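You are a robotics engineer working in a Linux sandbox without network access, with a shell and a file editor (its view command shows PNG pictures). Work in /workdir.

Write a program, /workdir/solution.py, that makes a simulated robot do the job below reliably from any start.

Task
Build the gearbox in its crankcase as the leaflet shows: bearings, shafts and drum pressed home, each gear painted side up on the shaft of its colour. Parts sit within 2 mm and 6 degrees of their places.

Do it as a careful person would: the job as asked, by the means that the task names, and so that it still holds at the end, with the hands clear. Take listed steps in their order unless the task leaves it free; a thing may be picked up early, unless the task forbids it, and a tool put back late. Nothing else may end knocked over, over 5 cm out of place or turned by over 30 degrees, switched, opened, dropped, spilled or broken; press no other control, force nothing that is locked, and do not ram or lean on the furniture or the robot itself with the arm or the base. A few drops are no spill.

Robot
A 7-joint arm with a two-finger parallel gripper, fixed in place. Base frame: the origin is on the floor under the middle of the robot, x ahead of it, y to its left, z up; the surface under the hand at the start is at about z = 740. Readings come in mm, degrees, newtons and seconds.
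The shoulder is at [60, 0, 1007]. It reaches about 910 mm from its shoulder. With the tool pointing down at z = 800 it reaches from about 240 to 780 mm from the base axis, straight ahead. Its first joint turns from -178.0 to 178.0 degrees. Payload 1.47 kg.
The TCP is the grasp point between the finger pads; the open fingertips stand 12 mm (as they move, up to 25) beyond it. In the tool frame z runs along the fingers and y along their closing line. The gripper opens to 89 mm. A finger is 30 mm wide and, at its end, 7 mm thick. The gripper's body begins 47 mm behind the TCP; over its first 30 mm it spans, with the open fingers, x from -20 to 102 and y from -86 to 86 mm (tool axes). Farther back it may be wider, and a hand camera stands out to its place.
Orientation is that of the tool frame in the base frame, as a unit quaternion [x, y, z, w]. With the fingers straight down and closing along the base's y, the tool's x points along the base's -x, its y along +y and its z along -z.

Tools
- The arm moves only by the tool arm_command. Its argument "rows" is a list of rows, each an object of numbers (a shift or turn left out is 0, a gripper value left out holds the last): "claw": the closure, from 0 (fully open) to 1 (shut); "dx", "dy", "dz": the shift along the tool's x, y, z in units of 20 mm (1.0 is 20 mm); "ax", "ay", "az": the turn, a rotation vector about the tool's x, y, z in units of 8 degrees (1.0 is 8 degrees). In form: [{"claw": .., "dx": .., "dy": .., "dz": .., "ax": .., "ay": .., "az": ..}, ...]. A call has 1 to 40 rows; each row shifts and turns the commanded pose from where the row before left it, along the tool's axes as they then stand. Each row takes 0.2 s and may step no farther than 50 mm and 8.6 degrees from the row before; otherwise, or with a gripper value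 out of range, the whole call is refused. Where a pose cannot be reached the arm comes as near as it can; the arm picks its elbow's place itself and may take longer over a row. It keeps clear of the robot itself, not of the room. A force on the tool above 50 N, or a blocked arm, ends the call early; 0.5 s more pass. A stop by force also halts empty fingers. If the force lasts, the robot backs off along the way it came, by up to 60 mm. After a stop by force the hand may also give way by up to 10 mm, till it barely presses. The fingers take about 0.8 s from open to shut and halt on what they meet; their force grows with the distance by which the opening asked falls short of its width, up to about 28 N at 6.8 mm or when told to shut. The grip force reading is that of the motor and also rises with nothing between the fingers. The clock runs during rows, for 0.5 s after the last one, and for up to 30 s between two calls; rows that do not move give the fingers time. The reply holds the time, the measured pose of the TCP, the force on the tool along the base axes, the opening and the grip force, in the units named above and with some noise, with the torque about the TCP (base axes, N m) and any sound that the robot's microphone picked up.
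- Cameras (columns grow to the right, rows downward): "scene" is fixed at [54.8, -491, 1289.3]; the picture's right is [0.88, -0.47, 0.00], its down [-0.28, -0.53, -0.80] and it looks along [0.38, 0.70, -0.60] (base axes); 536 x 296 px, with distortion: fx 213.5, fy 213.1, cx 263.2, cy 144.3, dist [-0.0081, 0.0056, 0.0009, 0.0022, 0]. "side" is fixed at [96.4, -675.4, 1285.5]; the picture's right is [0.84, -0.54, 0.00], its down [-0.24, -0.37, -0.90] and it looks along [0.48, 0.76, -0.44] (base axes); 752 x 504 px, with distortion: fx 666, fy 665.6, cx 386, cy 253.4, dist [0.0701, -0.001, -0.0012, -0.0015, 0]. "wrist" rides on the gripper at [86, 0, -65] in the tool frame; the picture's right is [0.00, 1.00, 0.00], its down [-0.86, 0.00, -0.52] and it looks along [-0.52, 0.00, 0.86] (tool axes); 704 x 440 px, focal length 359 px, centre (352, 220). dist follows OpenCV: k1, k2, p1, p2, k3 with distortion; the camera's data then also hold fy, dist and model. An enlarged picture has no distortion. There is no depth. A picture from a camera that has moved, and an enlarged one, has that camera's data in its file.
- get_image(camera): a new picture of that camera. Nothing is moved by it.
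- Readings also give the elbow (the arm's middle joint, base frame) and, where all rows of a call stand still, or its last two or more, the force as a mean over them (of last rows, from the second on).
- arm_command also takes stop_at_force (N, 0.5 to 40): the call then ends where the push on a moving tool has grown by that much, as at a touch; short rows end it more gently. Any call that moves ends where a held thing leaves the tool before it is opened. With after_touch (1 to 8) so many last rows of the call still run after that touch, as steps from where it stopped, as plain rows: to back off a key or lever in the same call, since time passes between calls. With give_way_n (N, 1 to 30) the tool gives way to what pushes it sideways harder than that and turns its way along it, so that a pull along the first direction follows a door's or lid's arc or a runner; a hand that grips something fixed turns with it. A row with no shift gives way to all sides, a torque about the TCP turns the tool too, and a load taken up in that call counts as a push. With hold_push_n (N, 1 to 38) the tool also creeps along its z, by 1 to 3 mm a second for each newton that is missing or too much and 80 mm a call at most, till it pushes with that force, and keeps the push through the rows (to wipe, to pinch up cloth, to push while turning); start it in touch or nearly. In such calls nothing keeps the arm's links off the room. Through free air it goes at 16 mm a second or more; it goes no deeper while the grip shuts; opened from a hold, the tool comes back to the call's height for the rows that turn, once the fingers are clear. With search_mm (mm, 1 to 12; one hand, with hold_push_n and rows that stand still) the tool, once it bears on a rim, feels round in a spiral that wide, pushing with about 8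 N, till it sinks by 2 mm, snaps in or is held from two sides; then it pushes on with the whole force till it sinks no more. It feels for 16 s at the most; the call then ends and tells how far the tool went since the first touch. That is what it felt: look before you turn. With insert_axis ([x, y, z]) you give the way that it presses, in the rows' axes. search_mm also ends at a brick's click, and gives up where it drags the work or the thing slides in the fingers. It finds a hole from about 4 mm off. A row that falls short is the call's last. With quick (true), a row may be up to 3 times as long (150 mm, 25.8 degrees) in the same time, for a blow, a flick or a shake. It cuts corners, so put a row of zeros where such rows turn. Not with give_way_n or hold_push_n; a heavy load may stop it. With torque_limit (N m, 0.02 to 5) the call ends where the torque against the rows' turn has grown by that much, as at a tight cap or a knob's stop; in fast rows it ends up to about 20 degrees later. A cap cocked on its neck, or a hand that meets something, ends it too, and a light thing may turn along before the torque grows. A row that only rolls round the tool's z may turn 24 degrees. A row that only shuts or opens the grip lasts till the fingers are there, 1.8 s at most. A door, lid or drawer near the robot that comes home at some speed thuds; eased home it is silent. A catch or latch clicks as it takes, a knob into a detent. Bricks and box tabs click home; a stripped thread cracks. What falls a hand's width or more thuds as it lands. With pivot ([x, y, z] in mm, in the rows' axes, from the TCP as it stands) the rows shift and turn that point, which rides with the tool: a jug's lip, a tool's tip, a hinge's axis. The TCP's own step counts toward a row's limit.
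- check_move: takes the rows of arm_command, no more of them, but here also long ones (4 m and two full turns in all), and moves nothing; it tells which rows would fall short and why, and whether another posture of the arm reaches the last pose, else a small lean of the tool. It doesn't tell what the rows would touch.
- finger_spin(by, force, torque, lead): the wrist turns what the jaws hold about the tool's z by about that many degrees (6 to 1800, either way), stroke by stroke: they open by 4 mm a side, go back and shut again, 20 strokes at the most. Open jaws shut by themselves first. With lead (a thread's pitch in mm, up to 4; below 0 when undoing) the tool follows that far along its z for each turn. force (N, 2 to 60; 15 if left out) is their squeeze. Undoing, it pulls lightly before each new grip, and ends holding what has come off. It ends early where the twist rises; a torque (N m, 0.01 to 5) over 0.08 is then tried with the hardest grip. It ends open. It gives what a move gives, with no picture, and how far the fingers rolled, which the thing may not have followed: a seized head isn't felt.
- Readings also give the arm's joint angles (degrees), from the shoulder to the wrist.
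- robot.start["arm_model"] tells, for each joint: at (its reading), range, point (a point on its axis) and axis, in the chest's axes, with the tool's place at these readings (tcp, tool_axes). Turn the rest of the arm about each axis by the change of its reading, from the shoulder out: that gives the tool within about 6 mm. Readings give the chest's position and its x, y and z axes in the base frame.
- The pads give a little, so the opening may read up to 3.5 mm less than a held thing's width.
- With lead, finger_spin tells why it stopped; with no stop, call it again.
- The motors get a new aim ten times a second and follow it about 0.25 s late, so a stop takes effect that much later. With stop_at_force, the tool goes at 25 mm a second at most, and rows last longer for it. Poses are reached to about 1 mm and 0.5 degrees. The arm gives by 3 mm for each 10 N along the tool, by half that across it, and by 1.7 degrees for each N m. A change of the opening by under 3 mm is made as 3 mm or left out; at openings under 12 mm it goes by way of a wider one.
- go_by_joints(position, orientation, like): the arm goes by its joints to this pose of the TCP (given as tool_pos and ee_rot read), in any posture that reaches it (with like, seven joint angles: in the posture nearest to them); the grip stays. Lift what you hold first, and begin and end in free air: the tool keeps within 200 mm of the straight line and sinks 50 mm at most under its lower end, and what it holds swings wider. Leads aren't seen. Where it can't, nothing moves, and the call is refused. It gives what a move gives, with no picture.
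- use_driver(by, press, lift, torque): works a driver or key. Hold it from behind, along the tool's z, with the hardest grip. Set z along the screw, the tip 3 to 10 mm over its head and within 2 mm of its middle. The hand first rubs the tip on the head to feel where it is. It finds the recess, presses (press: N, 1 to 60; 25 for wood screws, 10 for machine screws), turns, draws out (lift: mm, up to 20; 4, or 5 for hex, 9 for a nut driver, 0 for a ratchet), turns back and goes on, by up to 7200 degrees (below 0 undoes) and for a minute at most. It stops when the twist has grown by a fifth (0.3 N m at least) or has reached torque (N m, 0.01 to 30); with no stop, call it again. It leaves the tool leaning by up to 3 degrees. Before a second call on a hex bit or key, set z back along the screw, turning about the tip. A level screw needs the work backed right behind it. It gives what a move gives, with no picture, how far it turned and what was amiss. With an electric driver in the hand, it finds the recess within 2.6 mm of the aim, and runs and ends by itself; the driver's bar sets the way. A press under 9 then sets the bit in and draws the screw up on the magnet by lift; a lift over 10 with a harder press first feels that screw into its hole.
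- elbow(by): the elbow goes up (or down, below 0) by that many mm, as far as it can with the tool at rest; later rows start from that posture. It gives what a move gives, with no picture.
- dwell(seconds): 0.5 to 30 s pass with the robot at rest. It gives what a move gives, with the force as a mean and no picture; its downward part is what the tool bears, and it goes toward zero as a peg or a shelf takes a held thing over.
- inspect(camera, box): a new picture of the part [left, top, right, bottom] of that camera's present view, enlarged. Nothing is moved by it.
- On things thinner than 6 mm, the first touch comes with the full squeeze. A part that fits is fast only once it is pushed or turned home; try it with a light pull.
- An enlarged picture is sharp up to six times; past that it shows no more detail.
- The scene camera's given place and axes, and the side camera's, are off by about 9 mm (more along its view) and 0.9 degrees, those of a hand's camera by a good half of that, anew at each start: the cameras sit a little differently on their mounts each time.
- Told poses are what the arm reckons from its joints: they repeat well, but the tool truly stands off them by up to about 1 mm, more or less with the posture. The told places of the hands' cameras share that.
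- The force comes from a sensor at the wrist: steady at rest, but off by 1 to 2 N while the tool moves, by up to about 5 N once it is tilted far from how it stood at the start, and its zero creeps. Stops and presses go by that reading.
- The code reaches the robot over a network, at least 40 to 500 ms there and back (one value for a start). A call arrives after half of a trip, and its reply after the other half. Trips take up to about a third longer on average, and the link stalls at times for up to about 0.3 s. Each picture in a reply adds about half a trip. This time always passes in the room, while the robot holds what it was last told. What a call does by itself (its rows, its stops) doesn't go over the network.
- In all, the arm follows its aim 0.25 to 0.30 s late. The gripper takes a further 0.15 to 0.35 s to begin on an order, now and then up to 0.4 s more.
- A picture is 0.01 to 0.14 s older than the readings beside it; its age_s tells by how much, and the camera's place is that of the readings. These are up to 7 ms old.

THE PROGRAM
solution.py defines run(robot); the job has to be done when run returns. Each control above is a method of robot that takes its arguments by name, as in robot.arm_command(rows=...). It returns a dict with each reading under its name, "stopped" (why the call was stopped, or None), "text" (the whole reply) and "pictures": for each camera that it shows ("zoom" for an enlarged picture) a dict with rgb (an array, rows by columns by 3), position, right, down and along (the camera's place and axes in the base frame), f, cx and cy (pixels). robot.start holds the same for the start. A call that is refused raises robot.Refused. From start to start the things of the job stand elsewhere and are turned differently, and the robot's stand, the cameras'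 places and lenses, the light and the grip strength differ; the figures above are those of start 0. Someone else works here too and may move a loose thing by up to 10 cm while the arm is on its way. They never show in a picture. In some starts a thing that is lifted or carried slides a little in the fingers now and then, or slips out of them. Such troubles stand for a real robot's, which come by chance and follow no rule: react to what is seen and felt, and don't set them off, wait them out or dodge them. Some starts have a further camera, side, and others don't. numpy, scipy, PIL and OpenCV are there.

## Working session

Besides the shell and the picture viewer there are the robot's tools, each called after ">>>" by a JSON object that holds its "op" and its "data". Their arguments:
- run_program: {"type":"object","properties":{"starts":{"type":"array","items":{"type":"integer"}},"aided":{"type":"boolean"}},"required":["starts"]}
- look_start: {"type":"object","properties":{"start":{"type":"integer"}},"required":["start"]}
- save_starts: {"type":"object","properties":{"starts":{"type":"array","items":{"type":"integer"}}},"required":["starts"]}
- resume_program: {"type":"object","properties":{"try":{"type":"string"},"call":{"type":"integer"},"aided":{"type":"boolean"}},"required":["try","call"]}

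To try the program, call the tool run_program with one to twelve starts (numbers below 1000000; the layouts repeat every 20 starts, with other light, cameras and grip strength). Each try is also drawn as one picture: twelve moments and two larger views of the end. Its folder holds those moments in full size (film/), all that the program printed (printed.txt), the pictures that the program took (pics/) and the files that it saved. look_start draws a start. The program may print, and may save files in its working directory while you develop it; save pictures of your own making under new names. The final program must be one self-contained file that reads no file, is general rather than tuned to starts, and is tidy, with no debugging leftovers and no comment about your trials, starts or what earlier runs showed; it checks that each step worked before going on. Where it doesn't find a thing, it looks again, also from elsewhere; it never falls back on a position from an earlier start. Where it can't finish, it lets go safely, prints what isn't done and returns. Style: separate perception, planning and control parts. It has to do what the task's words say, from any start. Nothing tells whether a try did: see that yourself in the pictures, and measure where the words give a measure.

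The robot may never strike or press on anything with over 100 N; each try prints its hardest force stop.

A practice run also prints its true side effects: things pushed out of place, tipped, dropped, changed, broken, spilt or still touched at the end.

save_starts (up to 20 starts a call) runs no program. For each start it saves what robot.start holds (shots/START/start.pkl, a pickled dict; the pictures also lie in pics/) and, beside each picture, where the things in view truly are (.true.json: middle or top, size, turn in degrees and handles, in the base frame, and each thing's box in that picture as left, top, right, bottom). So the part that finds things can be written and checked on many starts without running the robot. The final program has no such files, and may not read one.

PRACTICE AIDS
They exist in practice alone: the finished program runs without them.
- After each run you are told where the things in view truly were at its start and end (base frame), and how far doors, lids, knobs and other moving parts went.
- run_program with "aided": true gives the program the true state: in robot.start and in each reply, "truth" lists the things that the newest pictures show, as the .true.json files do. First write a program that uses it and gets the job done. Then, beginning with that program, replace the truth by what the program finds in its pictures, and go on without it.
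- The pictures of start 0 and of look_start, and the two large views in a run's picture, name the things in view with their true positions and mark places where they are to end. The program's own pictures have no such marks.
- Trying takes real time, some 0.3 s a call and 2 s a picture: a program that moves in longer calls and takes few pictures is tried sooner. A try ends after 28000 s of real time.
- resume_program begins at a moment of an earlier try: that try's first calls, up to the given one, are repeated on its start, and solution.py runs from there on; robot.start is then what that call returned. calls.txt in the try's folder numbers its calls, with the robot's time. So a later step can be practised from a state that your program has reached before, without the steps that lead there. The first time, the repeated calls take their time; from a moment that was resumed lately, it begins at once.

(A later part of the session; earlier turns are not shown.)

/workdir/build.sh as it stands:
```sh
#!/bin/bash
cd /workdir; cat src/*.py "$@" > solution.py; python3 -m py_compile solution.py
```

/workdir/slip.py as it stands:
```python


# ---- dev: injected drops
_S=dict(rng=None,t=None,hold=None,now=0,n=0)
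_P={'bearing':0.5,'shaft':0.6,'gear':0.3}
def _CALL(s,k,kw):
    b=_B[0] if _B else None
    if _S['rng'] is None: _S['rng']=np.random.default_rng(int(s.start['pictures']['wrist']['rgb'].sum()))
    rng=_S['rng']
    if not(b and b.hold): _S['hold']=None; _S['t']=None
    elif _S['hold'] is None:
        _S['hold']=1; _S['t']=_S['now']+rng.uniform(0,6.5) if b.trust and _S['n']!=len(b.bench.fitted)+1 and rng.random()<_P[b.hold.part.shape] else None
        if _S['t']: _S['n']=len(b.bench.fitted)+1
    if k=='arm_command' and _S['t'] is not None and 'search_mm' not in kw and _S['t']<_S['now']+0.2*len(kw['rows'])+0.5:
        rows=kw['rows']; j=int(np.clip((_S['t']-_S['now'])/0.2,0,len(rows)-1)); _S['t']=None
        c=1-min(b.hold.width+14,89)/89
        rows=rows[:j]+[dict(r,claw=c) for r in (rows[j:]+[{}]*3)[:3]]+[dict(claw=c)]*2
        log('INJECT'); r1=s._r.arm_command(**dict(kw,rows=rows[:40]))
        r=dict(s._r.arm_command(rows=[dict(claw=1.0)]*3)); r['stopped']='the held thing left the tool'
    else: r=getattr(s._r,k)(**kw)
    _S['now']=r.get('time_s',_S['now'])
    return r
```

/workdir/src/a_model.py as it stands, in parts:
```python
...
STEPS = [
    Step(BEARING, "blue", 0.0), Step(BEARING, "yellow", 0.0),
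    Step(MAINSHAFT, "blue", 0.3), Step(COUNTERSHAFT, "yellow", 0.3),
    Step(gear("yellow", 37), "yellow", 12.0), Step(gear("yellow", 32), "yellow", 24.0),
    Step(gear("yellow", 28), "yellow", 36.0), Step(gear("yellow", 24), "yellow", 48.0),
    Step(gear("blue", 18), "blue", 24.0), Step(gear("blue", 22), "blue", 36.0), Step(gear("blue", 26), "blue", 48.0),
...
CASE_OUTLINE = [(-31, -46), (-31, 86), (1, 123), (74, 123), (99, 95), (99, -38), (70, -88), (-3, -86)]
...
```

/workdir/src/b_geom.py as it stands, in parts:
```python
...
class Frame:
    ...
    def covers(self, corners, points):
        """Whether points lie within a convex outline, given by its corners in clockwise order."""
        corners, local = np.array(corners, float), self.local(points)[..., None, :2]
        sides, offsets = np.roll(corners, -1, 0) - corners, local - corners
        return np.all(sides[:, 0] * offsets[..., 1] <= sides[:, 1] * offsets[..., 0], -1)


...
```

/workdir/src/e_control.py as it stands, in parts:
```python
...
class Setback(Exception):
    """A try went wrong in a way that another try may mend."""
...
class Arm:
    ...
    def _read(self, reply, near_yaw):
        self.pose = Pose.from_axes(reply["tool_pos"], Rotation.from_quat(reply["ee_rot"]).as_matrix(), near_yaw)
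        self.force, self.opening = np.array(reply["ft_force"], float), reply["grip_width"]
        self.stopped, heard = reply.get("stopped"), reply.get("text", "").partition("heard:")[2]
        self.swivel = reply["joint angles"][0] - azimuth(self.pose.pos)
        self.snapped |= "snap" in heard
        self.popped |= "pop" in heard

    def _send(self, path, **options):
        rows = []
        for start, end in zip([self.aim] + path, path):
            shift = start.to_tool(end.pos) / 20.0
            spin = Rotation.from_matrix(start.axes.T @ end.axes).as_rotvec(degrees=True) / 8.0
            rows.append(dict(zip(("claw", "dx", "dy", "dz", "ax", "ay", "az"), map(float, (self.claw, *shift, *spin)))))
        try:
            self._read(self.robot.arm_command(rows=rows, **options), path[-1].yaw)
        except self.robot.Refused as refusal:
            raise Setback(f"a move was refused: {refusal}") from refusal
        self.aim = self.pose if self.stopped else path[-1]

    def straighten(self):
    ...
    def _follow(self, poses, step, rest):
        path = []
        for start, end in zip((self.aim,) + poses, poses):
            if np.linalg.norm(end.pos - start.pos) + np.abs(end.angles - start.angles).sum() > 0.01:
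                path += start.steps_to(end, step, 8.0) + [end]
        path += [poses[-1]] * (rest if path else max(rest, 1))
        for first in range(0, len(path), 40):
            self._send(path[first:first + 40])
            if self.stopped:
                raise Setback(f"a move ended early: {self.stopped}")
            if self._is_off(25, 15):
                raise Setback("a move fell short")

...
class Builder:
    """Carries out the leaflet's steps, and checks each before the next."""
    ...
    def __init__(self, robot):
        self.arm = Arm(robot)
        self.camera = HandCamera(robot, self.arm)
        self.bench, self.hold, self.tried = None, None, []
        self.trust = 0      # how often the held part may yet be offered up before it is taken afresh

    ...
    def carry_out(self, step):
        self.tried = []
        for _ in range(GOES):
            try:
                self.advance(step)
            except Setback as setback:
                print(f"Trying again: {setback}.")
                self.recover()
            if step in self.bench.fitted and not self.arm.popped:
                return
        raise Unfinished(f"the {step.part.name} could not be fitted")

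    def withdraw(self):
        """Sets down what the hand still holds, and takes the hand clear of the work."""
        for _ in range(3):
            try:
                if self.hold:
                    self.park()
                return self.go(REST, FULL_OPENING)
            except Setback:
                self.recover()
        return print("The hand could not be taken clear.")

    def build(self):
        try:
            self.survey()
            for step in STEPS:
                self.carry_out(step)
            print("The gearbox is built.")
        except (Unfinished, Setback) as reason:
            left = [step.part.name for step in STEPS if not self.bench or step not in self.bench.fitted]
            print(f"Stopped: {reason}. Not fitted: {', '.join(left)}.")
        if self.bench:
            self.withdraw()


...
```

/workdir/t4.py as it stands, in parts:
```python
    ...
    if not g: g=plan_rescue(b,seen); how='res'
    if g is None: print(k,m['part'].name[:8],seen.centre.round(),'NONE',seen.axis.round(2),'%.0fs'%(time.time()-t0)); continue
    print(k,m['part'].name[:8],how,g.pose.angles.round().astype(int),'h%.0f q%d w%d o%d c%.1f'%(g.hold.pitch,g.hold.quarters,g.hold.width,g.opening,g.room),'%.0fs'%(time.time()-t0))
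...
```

View /workdir/runs/002_start0/pics/001_zoom.png

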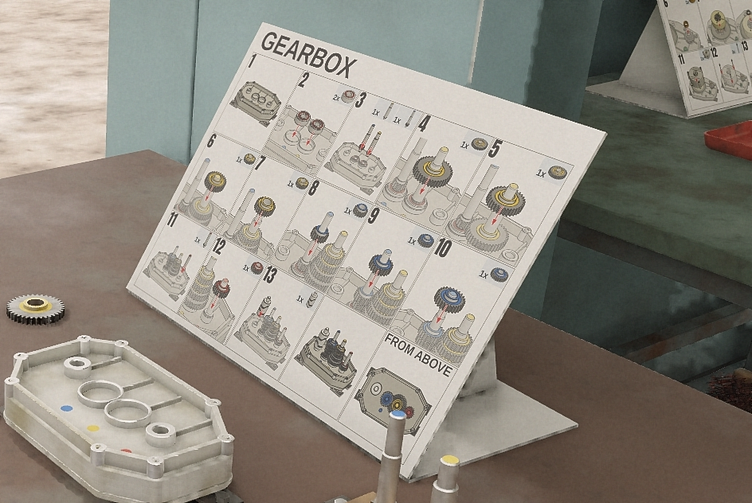

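```bash
cd /workdir && python3 - <<'E'
p='src/e_control.py'; s=open(p).read()
s=s.replace('''        try:
            self._read(self.robot.arm_command(rows=rows, **options), path[-1].yaw)
        except self.robot.Refused as refusal:
            raise Setback(f"a move was refused: {refusal}") from refusal
''','''        self._read(self.robot.arm_command(rows=rows, **options), path[-1].yaw)
''')
s=s.replace('''        self.bench, self.hold, self.tried = None, None, []
''','''        self.setbacks = Setback, robot.Refused
        self.bench, self.hold, self.tried = None, None, []
''')
s=s.replace("except Setback as setback:","except self.setbacks as setback:").replace("            except Setback:\n","            except self.setbacks:\n")
s=s.replace("except (Unfinished, Setback) as reason:","except Exception as reason:     # whatever ends the job, the hand still has to let go and get clear")
s=s.replace('''raise Setback(f"a move ended early: {self.stopped}")''','''raise Setback(f"a move was {self.stopped.partition(';')[0]}")''')
open(p,'w').write(s)
E
cat > force.py <<'E'


# ---- dev: force the rare branches
_pr=plan_rescue; _seen=set()
def plan_rescue(bench,seen,shunned=()):
    if len(bench.fitted) not in _seen and not bench.case.covers(CASE_OUTLINE,seen.centre): _seen.add(len(bench.fitted)); return None
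    return _pr(bench,seen,shunned)
_P.update(bearing=0.0,shaft=1.0,gear=0.0)
_fin=Builder.finish
def _finish(s,step,**k):
    _fin(s,step,**k)
    if step is STEPS[-1] or step is STEPS[2]: s.arm.popped=True
Builder.finish=_finish
E
sed -i "s/_S\['now'\]+rng.uniform(0,6.5)/_S['now']+rng.uniform(*_T)/; s/^_P=/_T=[0,6.5]\n_P=/" slip.py; echo "_T[:]=[0.3,2.2]" >> force.py
./build.sh dev.py slip.py force.py
sed -i "s/    if g is None: print(k,m\['part'\].name\[:8\],seen.centre.round(),'NONE',/    if g is None: t,sh=plan_drag(b,seen); print(k,m['part'].name[:8],seen.centre.round(),'NONE',t and t.angles,sh.round(),/; s/^    print(k,m/    0 and print(k,m/" t4.py; python3 t4.py
```

```text
24_3 mainshaf [ 781. -113.  748.] NONE None [50.  0.  0.] [ 0.4  -0.91 -0.07] 2s
25_5 kick-sta [ 734. -101.  751.] NONE [ 80. -15.   0.] [-19.  46.   0.] [0.99 0.13 0.04] 4s
26_3 mainshaf [799. -54. 749.] NONE None [ 46. -19.   0.] [ 0.79 -0.6  -0.09] 2s
(array([436.30186612, -52.88577836, 740.50063443]), 82) 0.6789288520812988 7755
```

>>> {"op": "run_program", "data": {"starts": [136,137,138]}}

```text
start 136: the program ran to its end; ended at 1410 s after 574 calls; force stops 0; side effects: none; picture: runs/021_start136/film.png
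truly, at the start (base frame, mm): biggest yellow-ringed gear middle [802.0, 191.0, 746.0], turned -127.0 degrees; big yellow-ringed gear middle [512.0, 137.0, 746.0], turned -77.0 degrees; small yellow-ringed gear middle [692.0, 236.0, 746.0], turned -85.0 degrees; smallest yellow-ringed gear middle [527.0, 313.0, 746.0], turned -108.0 degrees; small blue-ringed gear middle [671.0, -141.0, 746.0], turned -91.0 degrees; medium blue-ringed gear middle [607.0, 237.0, 746.0], turned -86.0 degrees; big blue-ringed gear middle [741.0, -34.0, 746.0], turned -78.0 degrees; red-ringed gear middle [533.0, -279.0, 746.0], turned -92.0 degrees; gearbox bearing middle [612.0, -134.0, 745.0], turned -109.0 degrees; gearbox bearing middle [562.0, -217.0, 745.0], turned -66.0 degrees; mainshaft middle [740.0, -140.0, 793.0], turned -90.0 degrees; countershaft middle [740.0, -190.0, 787.0], turned -90.0 degrees; kick-start spindle middle [740.0, -240.0, 778.0], turned -90.0 degrees; shift drum middle [740.0, -295.0, 782.0], turned -90.0 degrees
truly, at the end (base frame, mm): biggest yellow-ringed gear middle [635.0, 37.0, 803.0], turned -42.0 degrees; big yellow-ringed gear middle [635.0, 37.0, 815.0], turned -105.0 degrees; small yellow-ringed gear middle [635.0, 37.0, 827.0], turned -85.0 degrees; smallest yellow-ringed gear middle [635.0, 37.0, 839.0], turned -108.0 degrees; small blue-ringed gear middle [635.0, 75.0, 815.0], turned -91.0 degrees; medium blue-ringed gear middle [635.0, 75.0, 827.0], turned -85.0 degrees; big blue-ringed gear middle [635.0, 75.0, 839.0], turned -121.0 degrees; red-ringed gear middle [635.0, -5.0, 803.0], turned -93.0 degrees; gearbox bearing middle [635.0, 75.0, 790.0], turned -107.0 degrees; gearbox bearing middle [635.0, 37.0, 790.0], turned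 -67.0 degrees; mainshaft middle [635.0, 75.0, 834.0], turned -90.0 degrees; countershaft middle [635.0, 37.0, 828.0], turned 11.0 degrees; kick-start spindle middle [635.0, -5.0, 819.0], turned -119.0 degrees; shift drum middle [643.0, 121.0, 823.0], turned -28.0 degrees
Trying again: a move was the held thing left the tool.
Trying again: a move was the held thing left the tool.
Trying again: a move was the held thing left the tool.
Trying again: a move was the held thing left the tool.
The gearbox is built.

start 137: the program ran to its end; ended at 1589 s after 646 calls; force stops 0; side effects: none; picture: runs/021_start137/film.png
truly, at the start (base frame, mm): biggest yellow-ringed gear middle [663.0, 311.0, 746.0], turned -112.0 degrees; big yellow-ringed gear middle [522.0, 136.0, 746.0], turned -81.0 degrees; small yellow-ringed gear middle [780.0, 133.0, 746.0], turned -101.0 degrees; smallest yellow-ringed gear middle [550.0, 257.0, 746.0], turned -56.0 degrees; small blue-ringed gear middle [635.0, -198.0, 746.0], turned -97.0 degrees; medium blue-ringed gear middle [733.0, 198.0, 746.0], turned -56.0 degrees; big blue-ringed gear middle [668.0, -142.0, 746.0], turned -68.0 degrees; red-ringed gear middle [640.0, -247.0, 746.0], turned -83.0 degrees; gearbox bearing middle [566.0, -87.0, 745.0], turned -103.0 degrees; gearbox bearing middle [570.0, -166.0, 745.0], turned -79.0 degrees; mainshaft middle [740.0, -140.0, 793.0], turned -90.0 degrees; countershaft middle [740.0, -190.0, 787.0], turned -90.0 degrees; kick-start spindle middle [740.0, -240.0, 778.0], turned -90.0 degrees; shift drum middle [740.0, -295.0, 782.0], turned -90.0 degrees
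truly, at the end (base frame, mm): biggest yellow-ringed gear middle [635.0, 38.0, 803.0], turned -111.0 degrees; big yellow-ringed gear middle [635.0, 37.0, 815.0], turned -134.0 degrees; small yellow-ringed gear middle [635.0, 38.0, 827.0], turned -173.0 degrees; smallest yellow-ringed gear middle [635.0, 38.0, 839.0], turned -55.0 degrees; small blue-ringed gear middle [635.0, 74.0, 815.0], turned -98.0 degrees; medium blue-ringed gear middle [635.0, 75.0, 827.0], turned -56.0 degrees; big blue-ringed gear middle [635.0, 75.0, 839.0], turned -90.0 degrees; red-ringed gear middle [635.0, -5.0, 803.0], turned -82.0 degrees; gearbox bearing middle [635.0, 37.0, 790.0], turned -105.0 degrees; gearbox bearing middle [635.0, 75.0, 790.0], turned -77.0 degrees; mainshaft middle [635.0, 75.0, 834.0], turned -102.0 degrees; countershaft middle [635.0, 37.0, 828.0], turned 162.0 degrees; kick-start spindle middle [635.0, -6.0, 819.0], turned -160.0 degrees; shift drum middle [643.0, 121.0, 823.0], turned -87.0 degrees
Trying again: a move was the held thing left the tool.
Trying again: a move was the held thing left the tool.
Trying again: a move was stopped in row 12: the held thing left the tool.
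Trying again: a move was the held thing left the tool.
Trying again: a move was the held thing left the tool.
Trying again: a move was stopped in row 4: the held thing left the tool.
The gearbox is built.

start 138: the program ran to its end; ended at 1527 s after 681 calls; force stops 0; side effects: none; picture: runs/021_start138/film.png
truly, at the start (base frame, mm): biggest yellow-ringed gear middle [709.0, 325.0, 746.0], turned -90.0 degrees; big yellow-ringed gear middle [498.0, 118.0, 746.0], turned -112.0 degrees; small yellow-ringed gear middle [641.0, 212.0, 746.0], turned -94.0 degrees; smallest yellow-ringed gear middle [503.0, 376.0, 746.0], turned -128.0 degrees; small blue-ringed gear middle [681.0, -191.0, 746.0], turned -91.0 degrees; medium blue-ringed gear middle [464.0, 191.0, 746.0], turned -114.0 degrees; big blue-ringed gear middle [679.0, -90.0, 746.0], turned -66.0 degrees; red-ringed gear middle [684.0, -305.0, 746.0], turned -104.0 degrees; gearbox bearing middle [487.0, -118.0, 745.0], turned -115.0 degrees; gearbox bearing middle [566.0, -164.0, 745.0], turned -64.0 degrees; mainshaft middle [740.0, -140.0, 793.0], turned -90.0 degrees; countershaft middle [740.0, -190.0, 787.0], turned -90.0 degrees; kick-start spindle middle [740.0, -240.0, 778.0], turned -90.0 degrees; shift drum middle [740.0, -295.0, 782.0], turned -90.0 degrees
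truly, at the end (base frame, mm): biggest yellow-ringed gear middle [635.0, 37.0, 803.0], turned -45.0 degrees; big yellow-ringed gear middle [635.0, 38.0, 815.0], turned -148.0 degrees; small yellow-ringed gear middle [635.0, 37.0, 827.0], turned -94.0 degrees; smallest yellow-ringed gear middle [635.0, 37.0, 839.0], turned -135.0 degrees; small blue-ringed gear middle [635.0, 75.0, 815.0], turned -15.0 degrees; medium blue-ringed gear middle [635.0, 75.0, 827.0], turned -113.0 degrees; big blue-ringed gear middle [635.0, 75.0, 839.0], turned -68.0 degrees; red-ringed gear middle [635.0, -5.0, 803.0], turned -39.0 degrees; gearbox bearing middle [635.0, 37.0, 790.0], turned -114.0 degrees; gearbox bearing middle [635.0, 75.0, 790.0], turned -64.0 degrees; mainshaft middle [635.0, 75.0, 834.0], turned -89.0 degrees; countershaft middle [635.0, 37.0, 828.0], turned -37.0 degrees; kick-start spindle middle [635.0, -6.0, 819.0], turned 9.0 degrees; shift drum middle [643.0, 121.0, 823.0], turned -37.0 degrees; leaflet middle [877.0, 91.0, 873.0], turned -87.0 degrees
Trying again: a move was the held thing left the tool.
Trying again: a move was the held thing left the tool.
Trying again: the yellow gear with 24 teeth did not come up in the fingers.
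Trying again: the yellow gear with 24 teeth is no longer where it was seen.
Trying again: a move was the held thing left the tool.
Trying again: a move was stopped in row 12: the held thing left the tool.
Trying again: the shift drum did not come up in the fingers.
Trying again: a move was the held thing left the tool.
Trying again: the shift drum left the fingers.
The gearbox is built.
```

```bash
cd /workdir && ./sum.sh runs/021_* | sed 's/!a move was held thing left tool//g'
```

```text
== runs/021_start136
   mainshaft>blue  INJ  HUNT X[716,-94,789] 0.65 TS X[717,-96,790] 0.62 ax[-0.03,0.04,1.0] snap@22.1
   countershaft>yellow  p-2.0 INJ  HUNT X[660,23,797] 0.66 ax[0.09,1.0,0.01] TS X[660,23,796] 0.70 ax[0.08,1.0,0.0] RESCUE p-105.8 PARK p-59.8 snap@23.7
   kick-start spindle>red  p-4.0 INJ  HUNT X[679,-106,774] 0.72 snap@21.2
   shift drum>drum  p-10.0 INJ  HUNT X[655,-287,757] 0.77 ax[-1.0,0.02,-0.02] RESCUE DRAG HUNT X[616,-284,756] 0.80 ax[-1.0,0.03,0.0] RESCUE p89.9 PARK p29.5 snap@24.4
   steps 14 searches 4 resets 3 J 93 reach 0
== runs/021_start137
   mainshaft>blue  INJ  HUNT X[654,20,801] 0.80 ax[-0.54,0.84,-0.02] RESCUE p-91.2 PARK p-59.4 snap@18.0
   countershaft>yellow  p-2.0 INJ  HUNT X[624,32,802] 0.78 ax[-0.99,-0.15,0.02] RESCUE p65.0 PARK p32.3 snap@19.0
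   blue26>blue  thud@0.5 !a move was stopped in row 12: held thing left tool HUNT X[659,-82,744] 0.96 ax[0.04,-0.11,0.99]
   kick-start spindle>red  p-4.0 INJ  HUNT X[640,-44,788] 0.59 ax[-1.0,-0.02,0.05] TS X[557,-312,748] 0.88 ax[0.97,0.25,-0.06] RESCUE DRAG HUNT X[543,-317,748] 0.89 ax[0.99,0.08,-0.08] RESCUE p-94.5 PARK p-61.2 snap@11.6
   shift drum>drum  p-10.0 INJ  HUNT X[654,-283,757] 0.80 ax[-1.0,-0.05,0.01] RESCUE DRAG HUNT X[621,-285,756] 0.83 ax[-1.0,-0.05,-0.01] RESCUE p90.7 PARK p29.5 !a move was stopped in row 4: held thing left tool HUNT X[687,-335,756] 0.76 ax[-0.46,-0.89,0.0] RESCUE p-90.0 PARK p-57.0 snap@27.6
   steps 14 searches 1 resets 5 J 91 reach 0
== runs/021_start138
   mainshaft>blue  INJ  HUNT X[711,-82,790] 0.66 TS X[710,-82,791] 0.67 snap@22.0
   countershaft>yellow  p-2.0 INJ  HUNT X[631,-113,750] 0.75 ax[-0.8,0.6,-0.0] RESCUE DRAG HUNT X[630,-113,749] 0.77 ax[-0.8,0.6,-0.04] RESCUE p-92.4 PARK p-59.8 snap@19.8
   yellow24>yellow  !yellow  did not come up in  HUNT X[502,376,745] 0.90 !yellow  is no longer where it was seen search[-1.1,-0.2,-0.2]
   kick-start spindle>red  p-4.0 INJ  HUNT X[623,-95,749] 0.86 ax[-0.99,0.14,-0.07] RESCUE DRAG HUNT X[615,-122,749] 0.86 ax[-0.94,0.35,-0.06] RESCUE p93.2 PARK !a move was stopped in row 12: held thing left tool HUNT X[595,-275,748] 0.82 ax[-0.67,-0.74,-0.03] RESCUE p91.8 PARK p33.7 snap@22.7
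   shift drum>drum  !shift drum did not come up in  HUNT X[740,-294,782] 0.69 p-10.0 INJ  HUNT X[669,-282,757] 0.75 ax[-1.0,0.0,0.01] RESCUE DRAG HUNT X[624,-279,757] 0.78 ax[-1.0,0.0,0.02] RESCUE !shift drum left  HUNT X[628,-279,757] 0.71 ax[-1.0,0.0,-0.0] RESCUE p-90.2 PARK p-57.0 snap@30.6
   steps 14 searches 3 resets 5 J 74 reach 0
```

```bash
cd /workdir && cat build.sh && ls -la src && wc -l src/*
```

```text
#!/bin/bash
cd /workdir; cat src/*.py "$@" > solution.py; python3 -m py_compile solution.py
total 100
drwxr-xr-x  2 agent agent  4096 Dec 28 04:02 .
drwxr-xr-x 10 agent agent  4096 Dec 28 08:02 ..
-rw-r--r--  1 agent agent  4615 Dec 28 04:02 a_model.py
-rw-r--r--  1 agent agent  4494 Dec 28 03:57 b_geom.py
-rw-r--r--  1 agent agent 15222 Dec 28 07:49 c_see.py
-rw-r--r--  1 agent agent  8188 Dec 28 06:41 c_stray.py
-rw-r--r--  1 agent agent 24165 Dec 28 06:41 d_plan.py
-rw-r--r--  1 agent agent 26735 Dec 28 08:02 e_control.py
  120 src/a_model.py
  120 src/b_geom.py
  307 src/c_see.py
  140 src/c_stray.py
  449 src/d_plan.py
  574 src/e_control.py
 1710 total
```

```bash
cd /workdir && cat src/a_model.py src/b_geom.py
```

```text
"""Builds the gearbox in its crankcase, in the order of the leaflet.

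The file has five parts: the model of the gearbox, geometry, perception (what the
wrist camera shows), planning (grasps and paths that stay clear) and control.
Lengths are in mm, angles in degrees and forces in newtons, in the base frame
unless said otherwise.
"""
import itertools
import math
from dataclasses import dataclass, field, replace

import cv2
import numpy as np
from scipy.optimize import least_squares
from scipy.spatial import KDTree
from scipy.spatial.transform import Rotation


# ======================================================================================
# Model: the parts, the crankcase and the leaflet's steps
# ======================================================================================

@dataclass(frozen=True)
class Mark:
    """A painted ring, or a disc where inner is 0."""
    colour: str
    inner: float
    outer: float


@dataclass(frozen=True)
class Part:
    """A round part that has its mark on top."""
    name: str
    shape: str          # "bearing", "gear" or "shaft"
    mark: Mark
    sections: tuple     # (length, diameter) of each, from the top down
    neck: float         # how far below its top the fingertips go
    teeth: int = 0

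    @property
    def height(self):
        return sum(length for length, _ in self.sections)

    @property
    def girth(self):
        return max(diameter for _, diameter in self.sections)

    @property
    def width(self):
        """Where the fingers take it while it stands upright."""
        return self.sections[0][1] if self.shape == "shaft" else self.girth

    @property
    def spans(self):
        """Each section's upper and lower end, as depths below the top, and its radius."""
        ends = np.cumsum([length for length, _ in self.sections])
        return [(end - length, end, diameter / 2) for end, (length, diameter) in zip(ends, self.sections)]


@dataclass(frozen=True)
class Step:
    """A part, its seat, and the height of its underside over the case's floor."""
    part: Part
    seat: str
    rise: float


GEAR_MODULE = 1.5
GEAR_HUB = 3.0
GEAR_FACE = 9.0
RINGS = {"yellow": Mark("yellow", 9.22, 11.65), "blue": Mark("blue", 7.7, 10.22), "red": Mark("red", 6.72, 9.22)}


def gear(colour, teeth):
    sections = (GEAR_HUB, 2 * RINGS[colour].outer), (GEAR_FACE, GEAR_MODULE * teeth)
    return Part(f"{colour} gear with {teeth} teeth", "gear", RINGS[colour], sections, 10.0, teeth)


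BEARING = Part("bearing", "bearing", Mark("red", 9.01, 12.87), ((10, 32),), 6.0)
MAINSHAFT = Part("mainshaft", "shaft", Mark("blue", 0, 4.68), ((34, 12), (44.3, 14), (9, 19), (10, 12)), 28.0)
COUNTERSHAFT = Part("countershaft", "shaft", Mark("yellow", 0, 5.35), ((22, 13), (51.5, 17), (2, 20), (10, 12)), 20.0)
SPINDLE = Part("kick-start spindle", "shaft", Mark("red", 0, 4.8), ((55.7, 12), (2, 20), (10, 12)), 25.0)
DRUM = Part("shift drum", "shaft", Mark("grey", 0, 6.0), ((15, 14), (50.5, 34), (10, 12)), 13.0)

STEPS = [
    Step(BEARING, "blue", 0.0), Step(BEARING, "yellow", 0.0),
    Step(MAINSHAFT, "blue", 0.3), Step(COUNTERSHAFT, "yellow", 0.3),
    Step(gear("yellow", 37), "yellow", 12.0), Step(gear("yellow", 32), "yellow", 24.0),
    Step(gear("yellow", 28), "yellow", 36.0), Step(gear("yellow", 24), "yellow", 48.0),
    Step(gear("blue", 18), "blue", 24.0), Step(gear("blue", 22), "blue", 36.0), Step(gear("blue", 26), "blue", 48.0),
    Step(SPINDLE, "red", 0.3), Step(gear("red", 20), "red", 12.0),
    Step(DRUM, "drum", 0.3),
]
FLAT_PARTS = list(dict.fromkeys(step.part for step in STEPS if step.part.shape != "shaft"))

TABLE_HEIGHT = 740.0

# The case, in a frame on its floor at the yellow dot, with y along the row of dots.
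CASE_FLOOR = 45.0
CASE_WALL = 12.0
CASE_OUTLINE = [(-31, -46), (-31, 86), (1, 123), (74, 123), (99, 95), (99, -38), (70, -88), (-3, -86)]
CASE_INSIDE = [(-24, -42), (-24, 82), (5, 116), (70, 116), (92, 91), (92, -33), (65, -81), (1, -79)]
CASE_DOTS = {"red": -42.7, "yellow": 0.0, "blue": 37.4}
DOT_RADIUS = 4.85
SEATS = {"red": (32.7, -42.5), "yellow": (32.7, 0.2), "blue": (32.7, 37.6), "drum": (40.7, 84.0)}
SEAT_RIM = 6.5
BOSSES = {"red": (22, 9.5), "yellow": (37, SEAT_RIM), "blue": (37, SEAT_RIM), "drum": (22, 9.5)}    # diameter, height

# The rack, in a frame on the table under the countershaft, with y along the row of shafts.
RACK_FOOT = 4.5
RACK_HEIGHT = 14.5
RACK_OUTLINE = [(-24, -132), (-24, 78), (24, 78), (24, -132)]
RACK_SLOTS = {MAINSHAFT: 50.0, COUNTERSHAFT: 0.0, SPINDLE: -50.0, DRUM: -105.0}

LEAFLET_WIDTH = 420.0
LEAFLET_HEIGHT = 265.0
LEAFLET_LEAN = 0.5


# ======================================================================================
# Geometry
# ======================================================================================

UP = np.array([0.0, 0.0, 1.0])
SHOULDER = np.array([60.0, 0.0, 1007.0])
FINGERS_DOWN = np.diag([-1.0, 1.0, -1.0])
FULL_OPENING = 89.0


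def tip_reach(opening):
    """How far the fingertips stand beyond the TCP."""
    return float(np.interp(opening, [18, 27, 36, 44, 53, 71, 89], [25.3, 25.1, 24.6, 23.7, 22.6, 18.5, 12.3]))


def turn(rotation_vector):
    return Rotation.from_rotvec(rotation_vector, degrees=True).as_matrix()


def at_height(point, z):
    return np.array([point[0], point[1], z], float)


def apart(first, second):
    """The level distance between two points."""
    return math.hypot(first[0] - second[0], first[1] - second[1])


def azimuth(point):
    return math.degrees(math.atan2(point[1] - SHOULDER[1], point[0] - SHOULDER[0]))


def heading(degrees):
    return np.array([math.cos(math.radians(degrees)), math.sin(math.radians(degrees)), 0.0])


def unit(vectors):
    return vectors / np.maximum(np.linalg.norm(vectors, axis=-1, keepdims=True), 1e-9)


def plane_axes(normal):
    first = unit(np.cross([0.0, 1.0, 0.0] if abs(normal[1]) < 0.9 else [1.0, 0.0, 0.0], normal))
    return first, np.cross(normal, first)


def spokes(count, normal=UP):
    """Unit vectors all round a normal."""
    angles = np.linspace(0, 2 * np.pi, count, endpoint=False)[:, None]
    first, second = plane_axes(normal)
    return np.cos(angles) * first + np.sin(angles) * second


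@dataclass
class Frame:
    """Where a thing stands on the table, and how it is turned."""
    origin: np.ndarray
    yaw: float

    def point(self, x, y, z=0.0):
        return self.origin + x * heading(self.yaw) + y * heading(self.yaw + 90) + z * UP

    def local(self, points):
        return (points - self.origin) @ np.array([heading(self.yaw), heading(self.yaw + 90), UP]).T

    def covers(self, corners, points):
        """Whether points lie within a convex outline, given by its corners in clockwise order."""
        corners, local = np.array(corners, float), self.local(points)[..., None, :2]
        sides, offsets = np.roll(corners, -1, 0) - corners, local - corners
        return np.all(sides[:, 0] * offsets[..., 1] <= sides[:, 1] * offsets[..., 0], -1)


class Pose:
    """A pose of the TCP. The yaw counts whole turns; a pitch leans the fingertips away from the camera."""

    def __init__(self, pos, yaw, pitch=0.0, roll=0.0):
        self.pos = np.array(pos, float)
        self.angles = np.array([yaw, pitch, roll], float)
        self.yaw, self.pitch, self.roll = self.angles
        self.axes = Rotation.from_euler("ZYX", [yaw, -pitch, roll], degrees=True).as_matrix() @ FINGERS_DOWN

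    @classmethod
    def from_axes(cls, pos, axes, near_yaw):
        yaw, pitch, roll = Rotation.from_matrix(axes @ FINGERS_DOWN).as_euler("ZYX", degrees=True)
        return cls(pos, near_yaw + (yaw - near_yaw + 180) % 360 - 180, -pitch, roll)

    @classmethod
    def putting(cls, tool_point, base_point, yaw, pitch=0.0, roll=0.0):
        """The pose that puts a point of the tool frame on a point of the base frame."""
        pose = cls(np.zeros(3), yaw, pitch, roll)
        return pose.at(base_point - pose.to_base(tool_point))

    def at(self, pos):
        return Pose(pos, *self.angles)

    def shifted(self, shift):
        return self.at(self.pos + shift)

    def raised(self, height):
        return self.shifted(height * UP)

    def towards(self, other, share):
        return Pose(self.pos + share * (other.pos - self.pos), *(self.angles + share * (other.angles - self.angles)))

    def is_like(self, other):
        """Whether the fingers stand much as they do in the other pose, either way round."""
        return np.linalg.norm(self.pos - other.pos) < 10 and abs(self.axes[:, 1] @ other.axes[:, 1]) > 0.95

    def steps_to(self, other, length, angle):
        """Evenly spaced poses up to the other one, at most so far and so many degrees apart."""
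        count = math.ceil(max(np.linalg.norm(other.pos - self.pos) / length,
                              np.abs(other.angles - self.angles).sum() / angle, 1e-6))
        return [self.towards(other, (k + 1) / count) for k in range(count)]

    def to_base(self, point):
        return self.pos + np.asarray(point) @ self.axes.T

    def to_tool(self, point):
        return (np.asarray(point) - self.pos) @ self.axes
```

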